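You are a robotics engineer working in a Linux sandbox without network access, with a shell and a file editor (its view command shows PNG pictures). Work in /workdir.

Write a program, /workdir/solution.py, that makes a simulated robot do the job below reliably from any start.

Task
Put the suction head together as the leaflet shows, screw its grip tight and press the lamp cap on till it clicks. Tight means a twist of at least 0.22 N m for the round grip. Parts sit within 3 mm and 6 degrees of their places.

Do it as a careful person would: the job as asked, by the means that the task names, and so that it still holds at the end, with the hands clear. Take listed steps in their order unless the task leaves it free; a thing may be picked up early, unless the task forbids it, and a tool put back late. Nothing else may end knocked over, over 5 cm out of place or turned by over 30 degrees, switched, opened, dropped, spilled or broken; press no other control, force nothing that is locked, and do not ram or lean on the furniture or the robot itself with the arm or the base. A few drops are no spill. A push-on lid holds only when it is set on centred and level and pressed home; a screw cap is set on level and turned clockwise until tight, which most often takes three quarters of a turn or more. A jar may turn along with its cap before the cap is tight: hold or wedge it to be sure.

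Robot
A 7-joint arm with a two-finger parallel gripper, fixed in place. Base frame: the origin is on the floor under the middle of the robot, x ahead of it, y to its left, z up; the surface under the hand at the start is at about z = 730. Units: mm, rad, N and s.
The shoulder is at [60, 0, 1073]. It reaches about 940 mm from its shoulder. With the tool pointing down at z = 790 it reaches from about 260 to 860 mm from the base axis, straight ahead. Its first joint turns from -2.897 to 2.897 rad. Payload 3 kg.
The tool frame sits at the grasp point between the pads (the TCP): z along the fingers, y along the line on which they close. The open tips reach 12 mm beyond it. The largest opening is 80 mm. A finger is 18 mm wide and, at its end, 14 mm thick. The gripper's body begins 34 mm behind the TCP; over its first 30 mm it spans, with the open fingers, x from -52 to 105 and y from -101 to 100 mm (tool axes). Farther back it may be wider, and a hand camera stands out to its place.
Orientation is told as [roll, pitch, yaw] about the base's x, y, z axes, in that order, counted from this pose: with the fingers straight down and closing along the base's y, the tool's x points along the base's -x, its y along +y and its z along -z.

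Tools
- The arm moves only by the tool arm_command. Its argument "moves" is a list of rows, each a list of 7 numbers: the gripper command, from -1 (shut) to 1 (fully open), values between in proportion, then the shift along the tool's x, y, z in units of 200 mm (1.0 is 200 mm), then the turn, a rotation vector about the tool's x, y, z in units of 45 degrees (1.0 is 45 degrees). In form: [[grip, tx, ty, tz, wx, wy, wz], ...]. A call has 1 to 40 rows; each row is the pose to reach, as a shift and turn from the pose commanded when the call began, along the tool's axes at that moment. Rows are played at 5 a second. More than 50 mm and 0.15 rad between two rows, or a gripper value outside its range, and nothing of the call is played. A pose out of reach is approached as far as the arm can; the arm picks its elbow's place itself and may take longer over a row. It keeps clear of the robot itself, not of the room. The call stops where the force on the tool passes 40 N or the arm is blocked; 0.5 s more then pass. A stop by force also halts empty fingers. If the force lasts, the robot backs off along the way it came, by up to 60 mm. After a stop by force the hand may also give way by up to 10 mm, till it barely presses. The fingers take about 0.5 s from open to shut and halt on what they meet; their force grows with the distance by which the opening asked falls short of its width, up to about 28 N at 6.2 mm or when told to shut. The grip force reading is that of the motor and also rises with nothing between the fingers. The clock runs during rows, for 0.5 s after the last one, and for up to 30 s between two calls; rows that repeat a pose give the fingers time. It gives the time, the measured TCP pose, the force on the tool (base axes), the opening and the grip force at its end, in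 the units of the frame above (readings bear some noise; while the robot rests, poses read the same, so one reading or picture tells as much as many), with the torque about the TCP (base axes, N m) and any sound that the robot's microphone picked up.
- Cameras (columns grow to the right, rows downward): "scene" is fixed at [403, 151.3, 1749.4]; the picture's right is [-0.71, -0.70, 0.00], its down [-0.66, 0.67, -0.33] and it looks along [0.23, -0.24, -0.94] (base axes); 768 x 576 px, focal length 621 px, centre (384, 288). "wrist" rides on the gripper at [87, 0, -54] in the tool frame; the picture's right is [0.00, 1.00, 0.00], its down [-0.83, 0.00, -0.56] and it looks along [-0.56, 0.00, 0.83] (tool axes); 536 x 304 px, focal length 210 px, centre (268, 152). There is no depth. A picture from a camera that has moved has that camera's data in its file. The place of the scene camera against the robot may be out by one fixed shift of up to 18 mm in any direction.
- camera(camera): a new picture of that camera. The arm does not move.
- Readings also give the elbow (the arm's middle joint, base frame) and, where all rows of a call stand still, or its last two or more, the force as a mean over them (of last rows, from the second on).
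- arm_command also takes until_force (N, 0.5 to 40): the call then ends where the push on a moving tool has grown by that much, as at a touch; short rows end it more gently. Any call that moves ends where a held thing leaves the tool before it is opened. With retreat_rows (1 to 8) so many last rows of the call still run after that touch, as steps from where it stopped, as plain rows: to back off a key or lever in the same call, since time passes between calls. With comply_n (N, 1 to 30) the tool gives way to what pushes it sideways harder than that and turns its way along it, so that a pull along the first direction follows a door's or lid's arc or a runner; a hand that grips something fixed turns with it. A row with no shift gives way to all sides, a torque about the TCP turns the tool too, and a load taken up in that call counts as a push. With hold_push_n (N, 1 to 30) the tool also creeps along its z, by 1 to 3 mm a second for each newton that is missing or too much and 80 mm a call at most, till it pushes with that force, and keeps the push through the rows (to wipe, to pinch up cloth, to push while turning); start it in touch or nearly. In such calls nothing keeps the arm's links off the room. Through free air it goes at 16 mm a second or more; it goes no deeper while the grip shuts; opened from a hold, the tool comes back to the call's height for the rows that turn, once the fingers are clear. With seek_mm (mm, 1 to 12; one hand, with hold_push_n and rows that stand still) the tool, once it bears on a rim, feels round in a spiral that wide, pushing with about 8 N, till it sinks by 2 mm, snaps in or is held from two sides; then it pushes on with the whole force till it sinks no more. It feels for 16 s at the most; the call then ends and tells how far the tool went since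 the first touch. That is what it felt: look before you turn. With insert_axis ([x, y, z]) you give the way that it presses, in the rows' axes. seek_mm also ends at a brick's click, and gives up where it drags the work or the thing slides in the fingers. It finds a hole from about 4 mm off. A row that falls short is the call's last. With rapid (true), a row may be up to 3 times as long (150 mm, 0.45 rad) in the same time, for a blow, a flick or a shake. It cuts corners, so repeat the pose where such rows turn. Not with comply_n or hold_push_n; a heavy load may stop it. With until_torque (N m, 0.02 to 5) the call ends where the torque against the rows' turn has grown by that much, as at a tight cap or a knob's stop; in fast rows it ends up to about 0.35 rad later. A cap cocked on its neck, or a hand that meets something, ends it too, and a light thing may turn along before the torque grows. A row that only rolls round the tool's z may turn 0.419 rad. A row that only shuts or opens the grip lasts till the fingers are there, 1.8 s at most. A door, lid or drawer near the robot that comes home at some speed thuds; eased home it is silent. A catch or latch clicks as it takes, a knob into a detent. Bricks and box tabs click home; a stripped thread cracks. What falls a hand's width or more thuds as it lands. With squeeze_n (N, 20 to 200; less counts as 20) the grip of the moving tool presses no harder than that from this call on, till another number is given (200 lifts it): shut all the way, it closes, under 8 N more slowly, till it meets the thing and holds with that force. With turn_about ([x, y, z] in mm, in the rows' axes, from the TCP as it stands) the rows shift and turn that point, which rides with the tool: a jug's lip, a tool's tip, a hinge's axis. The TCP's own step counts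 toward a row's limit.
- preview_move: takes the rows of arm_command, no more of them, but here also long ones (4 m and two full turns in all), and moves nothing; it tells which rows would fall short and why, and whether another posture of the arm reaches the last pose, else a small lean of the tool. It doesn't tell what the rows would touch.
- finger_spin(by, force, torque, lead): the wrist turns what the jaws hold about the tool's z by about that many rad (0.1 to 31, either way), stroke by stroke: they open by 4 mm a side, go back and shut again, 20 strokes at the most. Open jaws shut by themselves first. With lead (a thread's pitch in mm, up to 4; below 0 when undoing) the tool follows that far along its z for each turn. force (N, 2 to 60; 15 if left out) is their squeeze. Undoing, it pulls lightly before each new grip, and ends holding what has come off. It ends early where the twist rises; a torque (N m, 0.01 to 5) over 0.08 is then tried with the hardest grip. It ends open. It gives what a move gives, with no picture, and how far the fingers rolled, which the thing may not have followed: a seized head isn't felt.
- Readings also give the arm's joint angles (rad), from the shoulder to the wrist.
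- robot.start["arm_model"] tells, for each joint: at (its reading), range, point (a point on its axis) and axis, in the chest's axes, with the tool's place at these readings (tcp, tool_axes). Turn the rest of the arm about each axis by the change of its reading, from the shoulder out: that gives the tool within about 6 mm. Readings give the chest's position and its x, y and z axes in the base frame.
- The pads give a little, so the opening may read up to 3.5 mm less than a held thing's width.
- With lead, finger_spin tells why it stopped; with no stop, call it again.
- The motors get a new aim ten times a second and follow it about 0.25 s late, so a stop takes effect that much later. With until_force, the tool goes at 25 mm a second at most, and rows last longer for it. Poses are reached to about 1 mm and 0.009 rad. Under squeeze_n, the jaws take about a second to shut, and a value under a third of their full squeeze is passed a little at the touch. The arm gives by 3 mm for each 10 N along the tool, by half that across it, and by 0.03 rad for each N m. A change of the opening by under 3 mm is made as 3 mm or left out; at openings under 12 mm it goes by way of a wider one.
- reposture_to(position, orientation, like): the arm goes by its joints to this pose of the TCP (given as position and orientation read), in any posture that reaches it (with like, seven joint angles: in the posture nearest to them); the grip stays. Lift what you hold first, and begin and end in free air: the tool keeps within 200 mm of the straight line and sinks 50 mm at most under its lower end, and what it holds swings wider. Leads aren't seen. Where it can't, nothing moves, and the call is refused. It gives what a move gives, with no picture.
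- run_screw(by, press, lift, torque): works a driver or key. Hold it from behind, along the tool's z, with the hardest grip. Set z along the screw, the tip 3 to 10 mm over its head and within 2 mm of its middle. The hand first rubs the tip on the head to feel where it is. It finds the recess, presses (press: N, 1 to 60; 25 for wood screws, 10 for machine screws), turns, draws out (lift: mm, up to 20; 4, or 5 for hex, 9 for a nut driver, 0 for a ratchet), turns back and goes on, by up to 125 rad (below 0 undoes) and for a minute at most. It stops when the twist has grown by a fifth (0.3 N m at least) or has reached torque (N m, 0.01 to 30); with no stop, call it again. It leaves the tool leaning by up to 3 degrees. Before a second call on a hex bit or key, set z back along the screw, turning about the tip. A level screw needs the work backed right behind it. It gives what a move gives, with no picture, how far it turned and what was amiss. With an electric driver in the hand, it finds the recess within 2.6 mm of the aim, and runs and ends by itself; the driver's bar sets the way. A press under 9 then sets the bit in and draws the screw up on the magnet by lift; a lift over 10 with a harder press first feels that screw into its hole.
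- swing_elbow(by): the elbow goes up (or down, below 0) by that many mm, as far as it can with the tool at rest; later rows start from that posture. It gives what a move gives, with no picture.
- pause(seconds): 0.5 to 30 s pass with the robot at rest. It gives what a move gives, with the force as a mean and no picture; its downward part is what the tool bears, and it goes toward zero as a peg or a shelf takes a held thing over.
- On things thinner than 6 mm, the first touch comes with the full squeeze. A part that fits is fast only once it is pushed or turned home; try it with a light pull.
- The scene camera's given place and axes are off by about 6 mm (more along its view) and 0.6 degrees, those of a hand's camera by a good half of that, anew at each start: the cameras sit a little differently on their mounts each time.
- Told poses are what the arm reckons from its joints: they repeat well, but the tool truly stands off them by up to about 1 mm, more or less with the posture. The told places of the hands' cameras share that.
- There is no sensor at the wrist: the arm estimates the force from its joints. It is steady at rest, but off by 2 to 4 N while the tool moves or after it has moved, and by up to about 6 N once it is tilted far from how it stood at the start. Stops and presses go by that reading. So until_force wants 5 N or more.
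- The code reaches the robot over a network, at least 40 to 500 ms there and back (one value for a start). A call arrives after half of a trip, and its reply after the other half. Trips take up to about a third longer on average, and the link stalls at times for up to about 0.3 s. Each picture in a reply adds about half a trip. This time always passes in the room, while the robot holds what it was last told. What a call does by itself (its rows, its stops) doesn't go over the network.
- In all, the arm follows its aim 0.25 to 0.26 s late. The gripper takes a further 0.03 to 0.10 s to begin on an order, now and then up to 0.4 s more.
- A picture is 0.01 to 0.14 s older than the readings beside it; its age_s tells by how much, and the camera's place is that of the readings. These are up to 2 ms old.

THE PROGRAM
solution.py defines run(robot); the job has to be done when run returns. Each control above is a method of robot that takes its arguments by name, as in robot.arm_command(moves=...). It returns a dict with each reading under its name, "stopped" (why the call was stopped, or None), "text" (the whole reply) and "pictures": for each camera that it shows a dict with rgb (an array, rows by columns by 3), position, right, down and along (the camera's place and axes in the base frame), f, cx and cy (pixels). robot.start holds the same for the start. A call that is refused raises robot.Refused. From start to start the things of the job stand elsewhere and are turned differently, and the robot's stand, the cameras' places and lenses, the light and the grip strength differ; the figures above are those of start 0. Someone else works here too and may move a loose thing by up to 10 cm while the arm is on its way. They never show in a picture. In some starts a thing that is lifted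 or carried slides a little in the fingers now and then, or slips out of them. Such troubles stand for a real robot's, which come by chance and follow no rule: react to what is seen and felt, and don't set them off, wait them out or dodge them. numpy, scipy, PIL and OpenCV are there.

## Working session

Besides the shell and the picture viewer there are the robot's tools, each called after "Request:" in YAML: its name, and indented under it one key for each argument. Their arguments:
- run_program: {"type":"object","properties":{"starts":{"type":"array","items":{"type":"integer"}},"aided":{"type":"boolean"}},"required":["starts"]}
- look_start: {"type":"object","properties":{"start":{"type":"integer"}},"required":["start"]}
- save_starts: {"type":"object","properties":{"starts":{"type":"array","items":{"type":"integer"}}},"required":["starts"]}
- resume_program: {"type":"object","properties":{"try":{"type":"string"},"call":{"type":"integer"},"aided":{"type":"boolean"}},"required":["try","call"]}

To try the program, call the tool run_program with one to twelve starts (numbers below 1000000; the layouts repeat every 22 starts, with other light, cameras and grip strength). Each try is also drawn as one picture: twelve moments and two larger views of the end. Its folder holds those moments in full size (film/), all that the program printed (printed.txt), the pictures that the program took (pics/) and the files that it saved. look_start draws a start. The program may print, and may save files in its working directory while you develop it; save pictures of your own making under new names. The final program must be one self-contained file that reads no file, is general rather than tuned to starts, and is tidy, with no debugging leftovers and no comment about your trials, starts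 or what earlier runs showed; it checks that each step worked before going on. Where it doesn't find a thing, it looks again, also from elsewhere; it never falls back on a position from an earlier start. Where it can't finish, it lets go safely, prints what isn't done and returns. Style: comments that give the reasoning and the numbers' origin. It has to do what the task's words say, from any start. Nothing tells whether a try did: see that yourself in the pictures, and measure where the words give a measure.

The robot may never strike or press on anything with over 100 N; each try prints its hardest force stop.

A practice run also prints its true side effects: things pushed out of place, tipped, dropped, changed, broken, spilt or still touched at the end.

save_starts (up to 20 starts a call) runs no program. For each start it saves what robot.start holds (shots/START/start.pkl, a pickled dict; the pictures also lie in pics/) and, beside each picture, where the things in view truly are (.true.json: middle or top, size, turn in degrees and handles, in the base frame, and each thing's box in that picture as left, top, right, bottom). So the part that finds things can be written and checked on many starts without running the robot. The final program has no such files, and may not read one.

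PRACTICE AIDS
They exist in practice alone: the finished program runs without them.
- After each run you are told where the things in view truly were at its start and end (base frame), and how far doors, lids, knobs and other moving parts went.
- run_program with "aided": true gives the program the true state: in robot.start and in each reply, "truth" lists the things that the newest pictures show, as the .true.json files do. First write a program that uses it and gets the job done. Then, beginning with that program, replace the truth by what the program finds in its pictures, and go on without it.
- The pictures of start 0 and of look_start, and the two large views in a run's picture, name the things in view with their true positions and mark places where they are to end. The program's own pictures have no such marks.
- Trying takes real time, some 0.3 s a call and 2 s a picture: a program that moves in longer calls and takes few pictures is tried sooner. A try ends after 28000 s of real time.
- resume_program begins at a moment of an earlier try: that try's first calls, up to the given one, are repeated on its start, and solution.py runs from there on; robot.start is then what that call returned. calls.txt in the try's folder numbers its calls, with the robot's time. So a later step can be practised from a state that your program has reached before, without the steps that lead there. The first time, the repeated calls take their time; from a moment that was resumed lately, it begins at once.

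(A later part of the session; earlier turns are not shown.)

```bash
cd /workdir; grep -c "TROUBLE.*left the tool" runs/026*/log.txt | cut -c15- | tr '\n' ' '; echo;  grep -E "TROUBLE" runs/026*/log.txt | grep -v "left the tool" | cut -c10-130; for d in runs/026*; do echo $(basename $d | cut -c10-) $(grep -E "  spin|(twist|shut) -?[0-9]" $d/log.txt | sed -E 's/.*rolled: ([0-9.]+) \| strokes: ([0-9]+)( \| stopped: [a-z ]{18})?.*,(-?[0-9.]+)\] sunk (.*)/[\1 \2\3]/; s/^[0-9]+ +twist//;s/^[0-9]+ +shut /s/' | sed 's/ | stopped: the twist at the w/ T/'); done
```

```text
109/log.txt:0 67/log.txt:0 68/log.txt:4 78/log.txt:2 79/log.txt:0 80/log.txt:1 81/log.txt:1 82/log.txt:0 83/log.txt:0 85/log.txt:1 86/log.txt:0 93/log.txt:0 
start109/log.txt:1306 TROUBLE cap the cap does not sit in the jaws as it should
start79/log.txt:234 TROUBLE mount the mount does not go in
start79/log.txt:250 TROUBLE mount something is in the way of setting the mount down
start79/log.txt:263 TROUBLE mount something is in the way of setting the mount down
start79/log.txt:532 TROUBLE motor the motor does not sit in the jaws as it should
start80/log.txt:1368 TROUBLE grip the grip does not go in
start80/log.txt:1483 TROUBLE panel something is in the way of setting the panel down
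start80/log.txt:1691 TROUBLE panel the arm fell short
start80/log.txt:1694 TROUBLE panel the arm fell short
start80/log.txt:2402 TROUBLE filter no filter is to be found
start80/log.txt:2549 TROUBLE cup no cup is to be found
start80/log.txt:2696 TROUBLE cup no cup is to be found
start80/log.txt:2827 TROUBLE cup the cup cannot be reached
start80/log.txt:3022 TROUBLE cup the cup cannot be reached
start80/log.txt:3085 TROUBLE cup the cup cannot be reached
start80/log.txt:3333 TROUBLE cup no cup is to be found
start85/log.txt:234 TROUBLE motor the motor does not sit in the jaws as it should
109 [18.85 7] [6.772 5 T] s0.00 0.21 0.22 0.27 0.29
67 [18.85 7] [6.353 5 T] s0.09 0.23 0.24 0.88
68 [18.85 7] [6.772 6 T] s0.17 0.18 0.45
78 [18.85 7] [6.772 5 T] s-0.17 0.24 0.49
79 [18.85 7] [6.353 5 T] s0.00 0.44
80 [18.85 7] [6.772 5 T] s0.25 0.47
81 [18.85 7] [6.772 5 T] s0.12 0.54
82 [18.85 7] [6.353 5 T] s-0.18 -0.11 0.11 0.68
83 [18.675 7] [6.597 5 T] s0.12 0.11 0.52
85 [18.85 7] [6.353 5 T] s-0.04 0.39
86 [18.85 7] [6.353 5 T] s0.18 0.39
93 [18.675 7] [6.877 5 T] s0.00 0.22 0.24 0.66
```

```bash
cd /workdir; grep -E "STEP|TROUBLE|grasp|put down|drag|blockers|SEEK|gone|thud" runs/026_start80/log.txt | cut -c1-125 | sed -n '12,140p'
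```

```text
395  grasp impeller@[534.2,90.6,745.0]/0 pitch 8 at [0.0,0.0,15.5] w 40 58 yaw 19 tilt 8 gap 10.78 strain 0.64
436 STEP cell 8.00 
451  grasp cell@[534.9,-186.2,770.9]/0 pitch 15 at [0.0,0.0,55.7] w 18 36 yaw -20 tilt 15 gap 15 strain 0.78
491 STEP cell 29.00 
507  grasp cell@[506.6,-337.5,771.0]/0 pitch 0 at [0.0,0.0,57.8] w 18 36 yaw -6 tilt 0 gap 15 strain 0.61
543 STEP cell 50.00 
558  grasp cell@[660.7,-381.4,771.2]/0 pitch 0 at [0.0,0.0,57.8] w 18 36 yaw -4 tilt 0 gap 15 strain 0.47
597 STEP cell 71.00 
614  grasp cell@[468.7,-19.9,738.9]/90 pitch 105 at [-8.7,0.0,51.3] w 18 36 yaw 0 tilt 15 gap 15 strain 0.62
643  put down cell@[600.6,260.8,747.3]/90 yaw 90.00 tilt 14.89
708  grasp cell@[601.0,260.9,747.4]/90 pitch 45 at [-7.4,0.0,57.0] w 18 36 yaw -90 tilt 45 gap 7.80 strain 0.79
740  put down cell@[600.6,260.8,771.0]/0 yaw 90.00 tilt 42.52
769  grasp cell@[601.8,260.8,771.1]/0 pitch 0 at [0.0,0.0,55.7] w 18 36 yaw 51 tilt 0 gap 15 strain 0.50
806 STEP cell 92.00 
824  grasp cell@[468.7,-190.6,738.9]/90 pitch 98 at [-10.4,0.0,52.3] w 18 36 yaw 0 tilt 8 gap 15 strain 0.81
855  put down cell@[600.6,260.8,747.3]/90 yaw 90.00 tilt 7.63
915  grasp cell@[600.6,260.0,747.3]/90 pitch 45 at [-7.4,0.0,57.0] w 18 36 yaw -90 tilt 45 gap 7.41 strain 0.79
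952  put down cell@[600.6,260.8,771.0]/0 yaw 90.00 tilt 45.03
985  grasp cell@[600.8,262.0,770.8]/0 pitch 0 at [0.0,0.0,55.7] w 18 36 yaw 61 tilt 0 gap 15 strain 0.50
1026 STEP bar 50.00 
1041  grasp bar@[581.8,-262.4,745.6]/0 pitch 0 at [0.0,0.0,13.5] w 27 45 yaw 16 tilt 0 gap 11.09 strain 0.65
1078 STEP panel -118.00 
1092  grasp panel@[752.1,211.2,781.1]/0 pitch 0 at [0.0,0.0,74.1] w 58 76 yaw 90 tilt 0 gap 15 strain 0.51
1131 STEP panel 118.00 
1144  grasp panel@[751.6,271.1,781.1]/0 pitch 0 at [0.0,0.0,74.1] w 58 76 yaw 90 tilt 0 gap 15 strain 0.59
1180 STEP cover 0 
1194  grasp cover@[789.4,-26.0,776.9]/0 pitch 0 at [0.0,0.0,62.5] w 58 76 yaw 96 tilt 0 gap 12.41 strain 0.54
1238 STEP grip -12.80 
1253  grasp grip@[726.6,-210.2,764.0]/0 pitch 0 at [0.0,0.0,44.5] w 36 54 yaw 11 tilt 0 gap 15 strain 0.43
1298   lowered left 16.26 off [3.22,0.76] [4.4,-0.6,6.0] SEEK
1333   lowered left 16.26 off [3.26,0.74] [2.3,0.6,7.5] SEEK
1366   lowered left 16.21 off [3.26,0.54] [3.1,0.7,5.5] SEEK
1368 TROUBLE grip the grip does not go in
1368 STEP grip -12.80 shaken
1371  put down grip@[600.6,260.8,764.5]/0 yaw 60.00 tilt 0.10
1396 STEP panel -118.00 
1443  grasp panel@[639.9,118.9,790.9]/0 pitch 0 at [0.0,0.0,74.1] w 58 76 yaw 89 tilt 0 gap 6.74 strain 0.47
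1464  put down panel@[580.3,-199.2,780.9]/0 yaw 30.00 tilt 32.33
1470    heard thud
1470    STOP heard: thud | stopped in row 7: the held thing left the tool; the commanded pose is now the measured one [616.2,
1470 TROUBLE panel stopped in row 7: the held thing left the tool; the commanded pose is 
1470 STEP panel -118.00 shaken
1473  put down panel@[660.7,340.7,780.9]/0 yaw 90.00 tilt 32.33
1483 TROUBLE panel something is in the way of setting the panel down
1483 STEP panel -118.00 shaken
1503 STEP panel -118.00 
1537   gone grip@[600.8,260.0,764.5]/0 0.39
1557  blockers panel@[564.5,85.6,748.2]/91
1557  drag panel@[564.5,85.6,748.2]/91 [-60.0,0.0,0.0] yaw -30.00 tilt 0.00
1598   dragged [-56.39,2.0,-5.58] [3.8,-0.9,5.6]
1616  grasp panel@[514.1,87.3,742.9]/90 pitch 45 at [-11.7,0.0,78.0] w 58 76 yaw 86 tilt 45 gap 4.63 strain 0.45
1641  put down panel@[740.3,-179.3,780.9]/0 yaw 60.00 tilt 44.90
1668  grasp panel@[741.0,-179.4,781.1]/0 pitch 0 at [0.0,0.0,79.3] w 58 76 yaw 60 tilt 0 gap 15 strain 0.43
1691 TROUBLE panel the arm fell short
1691 STEP panel -118.00 shaken
1694 TROUBLE panel the arm fell short
1694 STEP panel -118.00 shaken
1696  put down panel@[580.3,-219.2,780.9]/0 yaw 0.00 tilt 0.31
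1720 STEP filter -87.00 
1830  grasp filter@[561.0,-60.9,755.9]/90 pitch 90 at [-3.6,0.4,27.5] w 55 73 yaw 2 tilt 0 gap 11.84 strain 0.87
1912   gone panel@[641.2,-154.3,781.5]/0 0.49
1940  grasp filter@[559.4,-50.7,758.7]/109 pitch 90 at [-10.9,-1.9,27.5] w 55 73 yaw 0 tilt 21 gap 7.96 strain 0.76
1988  blockers filter@[561.0,-52.2,756.6]/90
1988  drag filter@[561.0,-52.2,756.6]/90 [-56.38,-20.52,0.0] yaw 30.00 tilt 0.00
2031   dragged [-56.33,-20.19,-32.99] [0.8,0.9,0.4]
2084   gone panel@[641.6,-154.2,781.5]/0 0.49
2103  grasp filter@[557.8,-65.0,756.7]/65 pitch 60 at [-9.1,-0.6,56.8] w 35 44 yaw 92 tilt 14 gap 2.30 strain 0.99
2158  grasp filter@[559.3,-72.6,753.1]/96 pitch 90 at [-5.2,-0.1,27.5] w 55 73 yaw 0 tilt 6 gap 12.69 strain 0.86
2211  blockers filter@[564.4,-55.6,756.3]/90
2211  drag filter@[564.4,-55.6,756.3]/90 [-60.0,0.0,0.0] yaw 15.00 tilt 0.00
2253   dragged [-59.35,-0.46,-33.95] [-1.2,1.0,7.4]
2283   gone cap@[572.8,-327.4,744.4]/0 0.32
2384   gone panel@[641.4,-154.0,781.4]/0 0.50
2402 TROUBLE filter no filter is to be found
2402 STEP filter -87.00 shaken
2426 STEP cup -87.00 
2459   gone filter@[643.0,-179.6,767.3]/35 0.33
2549   gone filter@[556.0,-90.8,755.1]/90 0.29
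2549 TROUBLE cup no cup is to be found
2549 STEP cup -87.00 shaken
2574 STEP cup -87.00 
2696 TROUBLE cup no cup is to be found
2696 STEP cup -87.00 shaken
2722 STEP cup -87.00 
2827   gone filter@[554.7,-63.4,754.9]/90 0.34
2827  blockers cup@[646.8,40.6,756.8]/19
2827 TROUBLE cup the cup cannot be reached
2827 STEP cup -87.00 shaken
2872 STEP cup -87.00 
2904  blockers cup@[624.6,52.1,759.2]/0 cover@[648.7,236.9,780.2]/8
2948  grasp cover@[649.5,238.5,776.1]/0 pitch 0 at [0.0,0.0,68.5] w 58 76 yaw 107 tilt 0 gap 4.85 strain 0.37
2975  put down cover@[660.7,340.7,776.0]/0 yaw 0.00 tilt 0.17
3022  blockers cup@[645.6,51.1,765.8]/104
3022 TROUBLE cup the cup cannot be reached
3022 STEP cup -87.00 shaken
3067 STEP cup -87.00 
3085  blockers cup@[637.4,51.8,775.0]/120
3085 TROUBLE cup the cup cannot be reached
3085 STEP cup -87.00 shaken
3137 STEP cup -87.00 
3172   gone filter@[563.9,-59.3,757.5]/101 0.32
3333   gone filter@[555.4,-75.1,755.4]/90 0.24
3333 TROUBLE cup no cup is to be found
3333 STEP cup -87.00 shaken
3361 STEP cup -87.00 
3408   gone filter@[568.7,-50.3,755.1]/90 0.22
3443   gone filter@[745.3,207.5,761.8]/118 0.29
3455  grasp cup@[633.7,50.3,773.5]/1 pitch 0 at [0.0,0.0,36.5] w 42 60 yaw -50 tilt 1 gap 5.96 strain 0.63
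3499 STEP filter -87.00 
3602  grasp filter@[634.8,50.0,783.9]/1 pitch 0 at [0.0,0.0,55.5] w 35 53 yaw 65 tilt 1 gap 7.58 strain 0.55
3641 STEP bar 50.00 
3655  blockers bar@[558.0,-75.5,745.1]/180
3655  drag bar@[558.0,-75.5,745.1]/180 [-15.0,-25.98,0.0] yaw -15.00 tilt 0.00
3696   dragged [-12.89,-26.51,-0.23] [1.9,2.5,6.4]
3711  blockers bar@[544.7,-101.2,745.0]/180 panel@[580.2,-219.6,780.9]/0
3754  grasp panel@[580.7,-223.6,780.7]/0 pitch 0 at [0.0,0.0,74.1] w 58 76 yaw 0 tilt 0 gap 15 strain 0.55
3776  put down panel@[560.6,180.8,780.9]/0 yaw 60.00 tilt 0.28
3800  grasp bar@[544.7,-101.0,745.2]/180 pitch 128 at [-52.2,0.0,-2.6] w 27 36 yaw -88 tilt 52 gap 4.19 strain 0.45
3829  put down bar@[580.3,-259.2,794.4]/90 yaw 30.00 tilt 37.47
3860  grasp bar@[579.6,-258.3,794.3]/90 pitch 45 at [-6.4,0.0,9.9] w 27 45 yaw 29 tilt 45 gap 10.99 strain 0.41
3882  put down bar@[580.3,-259.2,761.5]/18 yaw 60.00 tilt 27.50
3907  grasp bar@[579.6,-261.0,745.2]/0 pitch 0 at [0.0,0.0,13.5] w 27 45 yaw 60 tilt 0 gap 8.95 strain 0.66
3943 STEP panel -118.00 
3958  grasp panel@[641.4,-154.5,790.7]/0 pitch 0 at [0.0,0.0,74.1] w 58 76 yaw 92 tilt 0 gap 15 strain 0.44
3995 STEP panel 118.00 
4009  grasp panel@[559.9,180.1,780.9]/0 pitch 0 at [0.0,0.0,74.1] w 58 76 yaw 60 tilt 0 gap 15 strain 0.64
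4042 STEP cover 0 
4056  grasp cover@[661.1,341.4,776.8]/0 pitch 0 at [0.0,0.0,62.5] w 58 76 yaw 0 tilt 0 gap 15 strain 0.47
4102 STEP grip -12.80 
```

```bash
cd /workdir; ls; ls runs | tail -30; wc -l src/*; cat dev/lg.sh; cat dev/build.sh; cat dev/final.py
```

```text
dev
pics
runs
shots
solution.py
src
start0
tab.py
023_start61
023_start62
023_start63
023_start64
023_start65
024_start56
025_start66
025_start69
025_start70
025_start71
025_start72
025_start73
025_start74
025_start75
025_start76
025_start77
025_start84
025_start87
026_start109
026_start67
026_start68
026_start78
026_start79
026_start80
026_start81
026_start82
026_start83
026_start85
026_start86
026_start93
   190 src/10_base.py
   156 src/20_arm.py
    44 src/25_colours.py
   223 src/30_shapes.py
   129 src/35_models.py
   182 src/40_fit.py
   298 src/50_find.py
   214 src/60_plan.py
   224 src/70_shop.py
   450 src/80_job.py
   117 src/95_dev.py
  2227 total
# usage: lg.sh RUN from to [width]
awk -v a=$2 -v b=$3 '$1>=a && $1<=b' /workdir/runs/$1/log.txt | grep -v -E " inspect | chassis | marks | call |touched down|  width| held " | cut -c1-${4:-140}
cd /workdir; cat src/[0-9]*.py > solution.py; python3 -c "import ast;ast.parse(open('solution.py').read())"; python3 -m pyflakes solution.py 2>/dev/null | head
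# builds the final solution.py: src without 95_dev and without any dbg statement
import glob,re,ast,sys
out=[]
for f in sorted(glob.glob('/workdir/src/[0-9]*.py')):
    if '95_dev' in f: continue
    out+=[l for l in open(f) if not re.match(r'\s*dbg\w*\(',l)]
s=''.join(out); ast.parse(s); assert 'dbg' not in s
open(sys.argv[1] if len(sys.argv)>1 else '/workdir/solution.py','w').write(s)
print(len(out),'lines; longest',max(map(len,out))-1)
```

```bash
cd /workdir; cat src/80_job.py
```

```text
# ----------------------------------------------------------------------------------------------
# Taking parts up and setting them down
# ----------------------------------------------------------------------------------------------

class Handler(Station):

    def __init__(self, robot):
        super().__init__(robot)
        self.landmarks = None                   # of the held part, from the last picture
        self.blocked = []                       # places where setting a part down has just failed

    def take(self, part, grasp, opening, least):
        """Grips the part and lifts it. False if, from close by, it is not as it was last seen."""
        tool, others = part.frame @ grasp.in_part, self.things(part)
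        self.arm.opening = opening
        self.travel(self.above(part, tool))
        view = self.view()
        tipped = angle_between(part.frame[:3, 2], self.bench.resting(part).frame[:3, 2]) > rad(4)
        seen = fit_edges(part, [view], others, (1, 1, 0.3, tipped, tipped, 0.7), wide=4)
        dbg('  before grip', seen.middle - part.middle, agreement(seen, [view], others))
        dbg_views('above', [view], [seen], others)
        if agreement(seen, [view], others) < least or norm(seen.middle - part.middle) > 3:
            return False
        part.frame = seen.frame
        tool = part.frame @ grasp.in_part
        self.arm.arrive(at_height(tool, self.arm.aim[2, 3]))
        if self.arm.sink(self.arm.pose[2, 3] - tool[2, 3]) > 2:
            raise Trouble(f'the hand touched something on its way down to the {part.kind}')
        self.arm.set_jaws(0)
        dbg('  width', self.arm.width, grasp.width, self.arm.reply['grasp_force'], self.arm.force)
        if not -4.5 < self.arm.width - grasp.width < 2:
            raise Trouble(f'the jaws closed to {self.arm.width:.0f} mm on the {part.kind}')
        self.loose = without(self.loose, part)
        self.held, self.landmarks = part.at(inverse(self.arm.pose) @ part.frame), None
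        self.square_up(grasp.in_part)
        self.measure_held(self.view())
        dbg_drop(self, 'lift')
        self.rise()
        self.measure_held(self.view())
        return True

    @staticmethod
    def above(part, tool):
        """The pose straight over a grasp at which the finger tips are 10 mm above the part."""
        return shifted(tool, (part.top + 10 - Thing(fingers(40), tool).bottom) * UP)

    def rise(self):
        self.arm.go(*climb(self.arm.aim, self.free_height(self.arm.aim)), step=25)

    def square_up(self, in_part):
        """Flat pads centre a part between them and turn its faces or its axis square to them."""
        askew = swing((self.held.frame @ in_part)[:3, 1], np.array([0, 1, 0]))
        frame = nudged(self.held.frame, np.r_[0, 0, 0, askew], np.zeros(3))
        self.held.frame = shifted(frame, [0, -(frame @ in_part)[1, 3], 0])

    def measure_held(self, view):
        """Finds the part in the jaws, where it may have slid or swivelled about the pads.

        One picture tells little about depth. So a slide is looked for only when the landmarks have
        moved, and it is believed only if it fits the edges clearly better and the colours no worse.
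        """
        tool, part, others = self.arm.pose, self.carried()[0], self.things()
        if self.arm.width < 4:
            raise Trouble(f'the {part.kind} has slipped out of the jaws')
        if not (self.landmarks and self.landmarks.persist(view)):
            rims = part.shape.round
            fit = functools.partial(fit_edges, views=[view], others=others, axes=tool[:3, :3], pivot=tool[:3, 3])
            same = fit(part, slack=(0.25, 0.05, 0.05, 0.02, 0.1, 0.02))
            slid = max((fit(fit(part, slack=(2, 0, 5, 0, swivel, 0), wide=18, rims=rims),
                            slack=(0.5, 0, 1, 0, 1.5, 0), rims=rims) for swivel in (1, 4, 10)),
                       key=lambda thing: agreement(thing, [view], others, rims))
            before, after = (agreement(thing, [view], others, rims) for thing in (same, slid))
            colours, pixels = Evidence([view], []).score(part.shape, np.array([same.frame, slid.frame]))
            moved = after > before + (0.07 if self.landmarks else 0.25) and colours[1] > colours[0] - 0.05 * pixels[0]
            dbg('  held', dbg_change(part, same, tool), before, 'slid', dbg_change(part, slid, tool), after, (colours[1] - colours[0]) / pixels[0], 'SLID' * int(moved))
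            part = slid if moved else same
            dbg_views('held', [view], [part], others)
            if agreement(part, [view], others) < 0.25:
                raise Trouble(f'the {part.kind} does not sit in the jaws as it should')
            self.held.frame = inverse(tool) @ part.frame
        self.landmarks = Landmarks(view, part)

    def let_go(self):
        """Opens and rises clear of the part."""
        part, self.held = self.carried()[0], None
        self.last_left = part.middle
        self.arm.set_jaws(self.arm.width + RELEASE + 1)
        self.arm.slide(max(part.top + 12 - Thing(fingers(40), self.arm.pose).bottom, 0) * UP, step=15)

    def resting_places(self, shunned):
        """Yields clear poses of the tool that leave the held part on the board, the best first."""
        room = self.room()
        spots = [spot for spot in free_spots(room, shunned)
                 if all(norm(spot - other) > 120 for other in self.blocked)]
        for _, _, tilt in rest_tilts(self.held)[:8]:
            for spot in spots:
                tools = []
                for yaw in rad(np.arange(0, 360, 30)):
                    tool = pose(turn=tool_turn(yaw, tilt))
                    part = self.carried(tool)[0]
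                    tools.append(shifted(tool, spot - [*part.middle[:2], part.bottom]))
                for tool in sorted(filter(within_reach, tools), key=awkwardness):
                    if (self.carried(tool)[0].distance(room.points).min() > 15
                            and room.gap(shifted(tool, 2 * UP), self.arm.width + RELEASE) > 8):
                        yield tool

    def put_down(self, useful=lambda part: True, shunned=()):
        """Leaves the held part on the board, upright if that can be, and where it is of use."""
        tools = list(itertools.islice(filter(self.can_travel, self.resting_places(shunned)), 10))
        if not tools:
            raise Trouble(f'there is no place to set the {self.held.kind} down')
        tool = next((t for t in tools if useful(self.bench.resting(self.carried(t)[0]))), tools[0])
        dbg(' put down', self.carried(tool)[0], 'yaw', np.degrees(split_turn(tool)[1]), 'tilt', np.degrees(norm(split_turn(tool)[0])))
        self.blocked.append(self.carried(tool)[0].middle)
        self.travel(shifted(tool, 25 * UP))
        left = self.arm.sink(29)
        dbg('  touched down', left)
        if left > 12 and len(self.blocked) < 3:             # if always, the part has slid in the jaws
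            raise Trouble(f'something is in the way of setting the {self.held.kind} down')
        self.blocked = []
        self.loose.append(self.bench.resting(self.carried()[0]))
        self.let_go()

    def drag(self, part):
        """Presses the shut tips on a part that they cannot get round, and draws it into the open."""
        for start, end in itertools.islice(drags(part, self.room(part)), 10):
            if self.can_travel(self.above(part, start), start, end):
                dbg(' drag', part, (end - start)[:3, 3], 'yaw', np.degrees(split_turn(start)[1]), 'tilt', np.degrees(norm(split_turn(start)[0])))
                self.travel(self.above(part, start))
                self.arm.set_jaws(0)
                if self.arm.sink(self.arm.pose[2, 3] - start[2, 3] + 4) < 8:
                    self.arm.slide((end - start)[:3, 3], step=5, hold_push_n=8)
                    dbg('  dragged', (self.arm.pose - start)[:3, 3], self.arm.force)
                    part.frame = shifted(part.frame, (self.arm.pose - start)[:3, 3] * [1, 1, 0])
                self.last_left = part.middle
                return self.rise()
        raise Trouble(f'the {part.kind} cannot be reached')

    def empty_hand(self):
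        """Gets the hand clear and empty after some trouble."""
        self.arm.set_jaws(self.arm.opening)     # for a fresh reading
        if self.held and self.arm.width < 4:
            self.last_left, self.held = self.carried()[0].middle, None
        if not self.held:
            self.arm.set_jaws(self.arm.width + RELEASE)
        self.rise()
        self.unwind(0.4)
        if self.held:
            self.put_down()


# ----------------------------------------------------------------------------------------------
# The job
# ----------------------------------------------------------------------------------------------

class Assembler(Handler):

    def __init__(self, robot):
        super().__init__(robot)
        self.done = []                          # the steps whose parts were seen to be in place
        self.tried = []                         # the tool's poses for the grasps made in this step

    def seat(self, step):
        """Where the step's part belongs: in the chassis, or on the axis of the part that takes it."""
        place = self.chassis.frame @ pose([step.x, 0, step.home])
        for other, host in self.built.items():
            if other.kind == step.host:
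                spot = apply(host.frame, [step.x - other.x, 0, step.mouth - other.home])
                place[:2, 3] = spot[:2]
        return place

    # Getting a part into the jaws the right way up

    def seatings(self, step, in_part, width, room):
        """Clear ways to seat a part, as (cost, tool, short): let go that far short, it slides home."""
        # A steep hand is hard to guide, and a part held off its middle swivels when it is pressed home.
        if angle_between(in_part[:3, 2], -UP) < rad(27) and norm(in_part[:2, 3]) < 15:
            for short in (0, 2, 4) if step.kind == 'mount' else (0,):
                ways = set_downs(step.kind, shifted(self.seat(step), short * UP), in_part, width, room)
                if ways:
                    return [(cost + short, tool, short) for cost, tool in ways]
        return []

    def choose_grasps(self, step, part, most_turns=2, movable=()):
        """Yields (grasp, opening): first those to fit the part from, then those to set it down anew.

        Movable things may be in the way, at a cost; a panel costs most, as it is hard to stand up.
        """
        room, known = self.room(part, *movable), {}

        def onward(grasp):
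            tool, held = part.frame @ grasp.in_part, part.at(inverse(grasp.in_part))
            key = (grasp.width, *np.round(held.frame[:3, 2 * part.shape.round:], 1).flat)
            if key not in known:
                seatings = self.seatings(step, grasp.in_part, grasp.width, room) if step.kind == part.kind else []
                known[key] = min([cost for cost, _, _ in seatings] or
                                 [20 + 20 * turns + cost for turns, cost, _ in rest_tilts(held)
                                  if turns <= most_turns], default=None)
            if known[key] is None:
                return None
            # A grasp that has led to trouble is not the first choice again.
            changes = [inverse(other) @ tool for other in self.tried]
            repeats = sum(norm(change[:3, 3]) < 25 and norm(rotvec(change)) < rad(20) for change in changes)
            return known[key] + 2 * repeats + sum(60 + 20 * (thing.kind == 'panel')
                                                  for thing in in_the_way(tool, grasp.width, movable))

        return best_grasps(part, room, onward)

    def gets_on(self, step, part):
        """Whether a part that is left like this is upright, or can be brought nearer to that."""
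        turns = turns_to_go(part.shape, part.frame[2, :3])
        return turns == 0 or any(self.choose_grasps(step, part, turns - 1))

    def first_in_reach(self, part, choices):
        """The first choice that the robot says it can get to, of up to 25 attitudes of the hand."""
        refused = []
        for grasp, opening in choices:
            tool = part.frame @ grasp.in_part
            if all(norm(rotvec(inverse(other) @ tool)) > rad(6) for other in refused):
                if self.can_travel(self.above(part, tool), tool):
                    return grasp, opening
                refused.append(tool)
            if len(refused) == 25:
                break
        return None, None

    def pick(self, step, part, waiting=()):
        """Takes the part up. If no grasp is clear, makes room for one and returns False."""
        self.unwind()
        grasp, opening = self.first_in_reach(part, self.choose_grasps(step, part))
        if grasp:
            dbg_grasp(self, part, grasp, opening)
            least = 0.35 if self.tried else 0.45            # on a first doubt, better look again
            self.tried.append(part.frame @ grasp.in_part)
            return self.take(part, grasp, opening, least)
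        movable = [other for other in without(self.loose, part, *waiting)
                   if norm(other.middle - part.middle) < ELBOW_ROOM]
        grasp, _ = self.first_in_reach(part, self.choose_grasps(step, part, movable=movable))
        blockers = in_the_way(part.frame @ grasp.in_part, grasp.width, movable) if grasp else []
        dbg(' blockers', part, *blockers)
        if not blockers:
            self.drag(part)
        elif self.pick(step, self.locate(blockers[0].kind, len(self.tried), blockers[0].middle), [*waiting, part]):
            self.put_down(shunned=[*waiting, part])
        return False

    def fetch(self, step):
        """Takes up a part for the step; returns the tool's pose for seating it and how far short."""
        for _ in range(10):
            if self.held or self.pick(step, self.locate(step.kind, len(self.tried))):
                self.unwind(1.0)
                for _, tool, short in self.seatings(step, inverse(self.held.frame), self.arm.width, self.room())[:6]:
                    if self.can_travel(shifted(tool, (step.mouth - step.home) * UP), tool):
                        dbg(' seating yaw', np.degrees(split_turn(tool)[1]), 'short', short, 'gap', self.room().gap(tool, self.arm.width + RELEASE))
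                        return tool, short
                self.put_down(functools.partial(self.gets_on, step))
        raise Trouble(f'the {step.kind} cannot be got into the jaws the right way up')

    # Putting it in its seat

    def line_up(self, step, in_seat):
        """Brings the held part upright to just over its seat, by pictures that show them both."""
        def over(height):
            place = shifted(self.seat(step) @ in_seat, (step.mouth - step.home + height) * UP)
            return place @ inverse(self.held.frame)

        self.travel(over(17))
        dbg_drop(self, 'hover')
        for _ in range(4):
            view = self.view()
            self.measure_held(view)
            self.check_chassis(view)
            dbg_views('hover', [view], [self.chassis, *self.built.values(), *self.carried()], self.things() + self.carried())
            miss = norm((self.carried(over(5))[0].frame - self.carried()[0].frame)[:3, 3])
            self.arm.arrive(over(5))
            if miss < 1.5:
                break

    def height_left(self, step):
        return self.carried()[0].frame[2, 3] - self.seat(step)[2, 3]

    def caught_end(self, step):
        """Dips the cover between the panels; returns the end (1 or -1) that lands on one, else 0.

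        That is not felt: so far from the pads, a light touch swivels the cover in the jaws.
        """
        self.arm.sink(self.height_left(step) - (step.mouth - step.home) + 10)
        self.measure_held(self.view())
        slope = self.carried()[0].frame[2, 0]
        dbg('  dipped', self.height_left(step), np.degrees(slope))
        return np.sign(slope) * (abs(slope) > rad(1.3))

    def lower(self, step, short):
        """Lowers the part, feeling for the way in if it lands on the rim. True once it is in."""
        def home():
            dbg('  lowered', 'left', self.height_left(step), 'off', (inverse(self.seat(step)) @ self.carried()[0].frame)[:2, 3], self.arm.force, 'SEEK' * ('mean' in self.arm.reply['text']))
            if step.kind == 'cap':
                return 'snap' in self.arm.sounds or 'click' in self.arm.sounds
            return self.height_left(step) < short + 2.5 + THREAD * (step.kind == 'grip')

        self.arm.sounds = ''
        self.arm.sink(self.height_left(step) - short + 3 * (not short))
        if home():
            return True
        self.arm.seek(18 if step.kind == 'cap' else 9)
        return home()

    def insert(self, step):
        tool, short = self.fetch(step)
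        in_seat = pose(turn=(inverse(self.seat(step)) @ tool @ self.held.frame)[:3, :3])
        for _ in range(3):
            self.line_up(step, in_seat)
            end = self.caught_end(step) if step.kind == 'cover' else 0
            if not end and self.lower(step, short):
                self.built[step] = self.carried()[0]
                return self.let_go()
            in_seat[0, 3] -= 1.5 * end          # the cover has 1.9 mm to spare at each end
            self.arm.go(shifted(self.arm.aim, (step.mouth - step.home + 17 - self.height_left(step)) * UP), step=10)
        raise Trouble(f'the {step.kind} does not go in')

    def is_seated(self, step, proud=0.0):
        """Measures a part that was let go, and may stand that much proud, from three sides at most."""
        views = [self.view()]
        for turn in (70, -70, None):
            self.check_chassis(views[-1])
            part, seat = self.built[step], self.seat(step)[:3, 3]
            others = self.things(part)
            seen = part.at(pose(seat + proud * UP, level(part.frame)[:3, :3]))
            seen = fit_edges(seen, views, others, (0.7, 0.7, 3, 1, 1, 0.5), wide=8)
            off = seen.frame[:3, 3] - seat
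            dbg('  seated', off, np.degrees(lean(seen.frame)), agreement(seen, views, others))
            dbg_views('seated', views[-1:], [seen], others)
            off[2] -= np.clip(off[2], 0, proud)
            if norm(off) < 2.8 and lean(seen.frame) < rad(5) and agreement(seen, views, others) > 0.45:
                self.built[step] = seen
                return True
            if turn:
                self.arm.opening = Arm.FULL
                views.append(self.look_at(seen.middle, 180, azimuth(seat) + rad(turn), part=part))
        return False

    def withstands(self, torque):
        """Whether the grip stands that twist; the arm itself gives by 0.03 rad for each N m."""
        unloaded = self.arm.torque
        for _ in range(2):                      # the second call gives the squeeze time to build up
            self.arm.set_jaws(0)
        dbg('   shut', self.arm.torque - unloaded)
        for _ in range(8 if self.arm.width > 30 else 0):
            self.arm.move(self.arm.aim @ pose(turn=about(2, 0.01)))
            dbg('   twist', self.arm.torque - unloaded)
            if self.arm.torque - unloaded > torque:
                return True
        return False

    def screw_down(self, step):
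        """Turns the grip till it is tight, about the post as seen anew: the jig may creep meanwhile."""
        for _ in range(6):
            axis = at_height(self.seat(step), self.built[step].frame[2, 3])[:3, 3]
            tool = pose(axis + 44 * UP, tool_turn(azimuth(axis) + rad(45)))
            self.arm.opening = 50
            self.travel(self.above(self.built[step], tool))
            self.arm.arrive(tool)
            stopped = self.arm.spin(by=31, force=20, torque=1.6 * TIGHT, lead=PITCH)
            dbg('  spin', dbg_text(self.arm.reply), self.arm.reply['ft_torque'], 'sunk', tool[2, 3] - self.arm.pose[2, 3])
            tight = stopped and self.withstands(1.3 * TIGHT)
            self.arm.set_jaws(50)
            self.arm.go(self.above(self.built[step], self.arm.aim), step=15)
            if not self.is_seated(step, THREAD * (not tight)):
                raise Trouble('the grip is not down on the cover')
            if tight:
                return
        raise Trouble('the grip does not get tight')

    def do(self, step):
        if step not in self.built:
            self.insert(step)
        if not self.is_seated(step, THREAD * (step.kind == 'grip')):
            self.loose.append(self.built.pop(step))
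            raise Trouble(f'the {step.kind} is not in its place')
        if step.kind == 'grip':
            self.screw_down(step)
        self.done.append(step)
        self.tried = []

    # The whole of it

    def inspect(self):
        """Looks at the head from two sides. Parts that should show and don't have to be fitted anew."""
        self.arm.set_jaws(Arm.FULL)
        middle, yaw = apply(self.chassis.frame, 50 * UP), heading(self.chassis.frame) + np.pi / 2
        views = [self.look_at(middle, 250, yaw + rad(turn), rad(15)) for turn in (-40, 40)]
        for view in views:
            self.check_chassis(view)
        for step in list(self.done):
            others = self.things(self.built[step])
            seen = fit_edges(self.built[step], views, others, (0.7, 0.7, 0.7, 0.5, 0.5, 0.3))
            support = edge_support(seen, views, others)
            dbg('  inspect', step.kind, len(support), support.sum() / (len(support) + 1e-6))
            if len(support) > 60 and support.mean() < 0.3:
                self.done.remove(step)
                del self.built[step]

    def todo(self):
        return [step for step in STEPS if step not in self.done]

    def assemble(self):
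        troubles, shaken = collections.Counter(), False
        while self.todo():
            step = self.todo()[0]
            dbg('STEP', step.kind, step.x, 'shaken' * shaken)
            dbg_snapshot(self)
            try:
                if shaken:
                    shaken = False
                    self.empty_hand()
                    self.inspect()
                    continue
                self.do(step)
                if not self.todo():
                    self.inspect()
            except (Trouble, self.arm.robot.Refused) as trouble:
                dbg('TROUBLE', step.kind, str(trouble)[:70])
                troubles[step] += 1
                shaken = True
                if troubles[step] > 9:
                    raise

    def stand_down(self):
        """Leaves nothing in the jaws, and the hand clear of the work."""
        try:
            self.empty_hand()
        except (Trouble, self.arm.robot.Refused):
            if self.held:                       # no good place: set it down on whatever is under it
                self.arm.sink(self.carried()[0].bottom - TABLE_Z)
                self.let_go()
        self.arm.move(at_height(self.arm.aim, max(self.arm.aim[2, 3], 950)))


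def run(robot):
    job = Assembler(robot)
    dbg_start(job)
    try:
        job.set_up()
        job.assemble()
    except (Trouble, robot.Refused) as trouble:
        print(f'Stopped: {trouble}. Not done:', ', '.join(step.kind for step in job.todo()))
    if job.bench:
        job.stand_down()
```

```bash
cd /workdir; awk '$1>=1120 && $1<=1420' runs/026_start80/log.txt | grep -v -E " call " | cut -c1-170
```

```text
1122    marks 0.98 [0.96,1.0,1.0] 178
1122   chassis [-0.12,-0.36,0.18]r[-0.0,0.0,0.1] 0.82
1127   lowered left -0.46 off [-0.68,0.46] [-0.4,0.2,0.9] 
1131   chassis [-0.35,-0.66,0.0]r[0.0,-0.0,-0.0] 0.85
1131   seated [0.4,0.93,-0.58] 0.76 0.81
1131 STEP panel 118.00 
1144   find  panel@[751.6,271.1,781.1]/0 5007.73 0.77
1144  grasp panel@[751.6,271.1,781.1]/0 pitch 0 at [0.0,0.0,74.1] w 58 76 yaw 90 tilt 0 gap 15 strain 0.59
1150   before grip [0.14,0.02,-0.35] 0.82
1155   width 57.40 58 31.00 [1.0,-0.4,-0.1]
1156   held [-0.55,0.02,-0.06]r[0.0,0.0,-0.0] 0.81 slid [0.07,0.0,-0.01]r[0.0,0.7,0.0] 0.85 0.00 
1160    marks 0.94 [0.92,0.96,0.96] 145
1160  seating yaw 89.96 short 0 gap 15
1166    marks 0.98 [1.0,0.96,1.0,0.96] 194
1166   chassis [-0.68,-0.1,0.1]r[-0.0,0.0,0.1] 0.73
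1172    marks 1.00 [1.0,1.0,1.0,1.0] 197
1172   chassis [-0.64,0.08,0.27]r[0.0,-0.0,-0.0] 0.77
1176   lowered left -0.45 off [0.15,-0.14] [0.9,0.0,0.6] 
1180   chassis [-0.58,-0.01,0.31]r[0.0,-0.0,-0.1] 0.81
1180   seated [0.35,0.08,-0.53] 0.66 0.83
1180 STEP cover 0 
1194   find  cover@[789.4,-26.0,776.9]/0 13610.12 0.86
1194  grasp cover@[789.4,-26.0,776.9]/0 pitch 0 at [0.0,0.0,62.5] w 58 76 yaw 96 tilt 0 gap 12.41 strain 0.54
1202   before grip [-0.41,-0.38,0.15] 0.86
1209   width 57.80 58 31.00 [1.5,-0.7,0.2]
1210   held [0.28,0.1,0.03]r[-0.0,0.1,0.0] 0.53 slid [1.08,0.0,0.06]r[0.0,0.3,-0.0] 0.53 0.00 
1214    marks 0.97 [1.0,0.95,1.0,0.93] 96
1214  seating yaw 89.92 short 0 gap 10.94
1218    marks 0.92 [0.83,0.97,0.94,1.0] 101
1218   chassis [-0.58,-0.01,0.31]r[0.0,-0.0,-0.1] 0.00
1225    marks 0.95 [0.88,0.98,0.95,1.0] 95
1225   chassis [-0.58,-0.01,0.31]r[0.0,-0.0,-0.1] 0.00
1229    marks 0.97 [0.94,0.98,1.0,1.0] 90
1229   dipped 60.44 -0.05
1233   lowered left 0.34 off [-0.35,0.36] [-0.4,-0.7,2.6] 
1238   chassis [-13.74,-1.12,0.78]r[-0.0,0.0,0.1] 0.65
1238   seated [1.06,0.18,-0.74] 0.10 0.69
1238 STEP grip -12.80 
1253   find  grip@[726.6,-210.2,764.0]/0 4255.59 0.76
1253  grasp grip@[726.6,-210.2,764.0]/0 pitch 0 at [0.0,0.0,44.5] w 36 54 yaw 11 tilt 0 gap 15 strain 0.43
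1258   before grip [-0.13,0.06,0.14] 0.80
1264   width 35.00 36 31.10 [0.5,-1.7,1.1]
1265   held [-0.17,0.11,-0.04]r[0.0,0.0,-0.0] 0.72 slid [0.29,0.0,-0.56]r[-0.0,-0.2,-0.0] 0.73 0.01 
1269    marks 0.98 [0.96,0.98,0.96,0.98] 207
1269  seating yaw 30.02 short 0 gap 15
1274    marks 0.97 [0.91,1.0,0.91,1.0] 206
1274   chassis [-13.86,-0.15,0.82]r[-0.0,0.0,0.0] 0.68
1277    marks 0.99 [0.97,1.0,0.97,1.0] 191
1277   chassis [-14.08,-0.09,0.8]r[-0.0,0.0,0.0] 0.68
1281   lowered left 16.55 off [-0.27,0.06] [0.0,-1.2,1.4] 
1298   lowered left 16.26 off [3.22,0.76] [4.4,-0.6,6.0] SEEK
1304    marks 0.52 [0.62,0.46,0.62,0.46] 196
1304   chassis [-13.95,-0.27,0.75]r[0.0,-0.0,-0.0] 0.68
1310    marks 0.98 [0.97,0.99,0.97,0.99] 99
1310   chassis [-14.07,-0.25,0.69]r[-0.0,0.0,0.0] 0.67
1316   lowered left 16.15 off [0.03,0.27] [1.0,-0.6,1.9] 
1333   lowered left 16.26 off [3.26,0.74] [2.3,0.6,7.5] SEEK
1338    marks 0.84 [0.79,0.87,0.79,0.87] 95
1338   chassis [-13.94,0.07,0.7]r[0.0,-0.0,-0.0] 0.67
1344    marks 0.96 [0.97,0.96,0.97,0.96] 83
1344   chassis [-13.92,-0.18,0.64]r[-0.0,0.0,0.0] 0.66
1348   lowered left 16.21 off [0.02,-0.22] [-1.0,-0.8,1.5] 
1366   lowered left 16.21 off [3.26,0.54] [3.1,0.7,5.5] SEEK
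1368 TROUBLE grip the grip does not go in
1368 STEP grip -12.80 shaken
1371  put down grip@[600.6,260.8,764.5]/0 yaw 60.00 tilt 0.10
1380   touched down 4.24
1396   chassis [-13.63,-0.08,0.69]r[0.0,-0.0,-0.0] 0.62
1396   chassis [-13.63,-0.21,0.66]r[0.0,-0.0,-0.0] 0.60
1396   inspect mount 0 0.00
1396   inspect cup 0 0.00
1396   inspect motor 0 0.00
1396   inspect filter 0 0.00
1396   inspect impeller 0 0.00
1396   inspect cell 0 0.00
1396   inspect cell 0 0.00
1396   inspect cell 0 0.00
1396   inspect cell 0 0.00
1396   inspect cell 0 0.00
1396   inspect bar 0 0.00
1396   inspect panel 141 0.19
1396   inspect panel 145 0.43
1396   inspect cover 937 0.51
1396 STEP panel -118.00 
```

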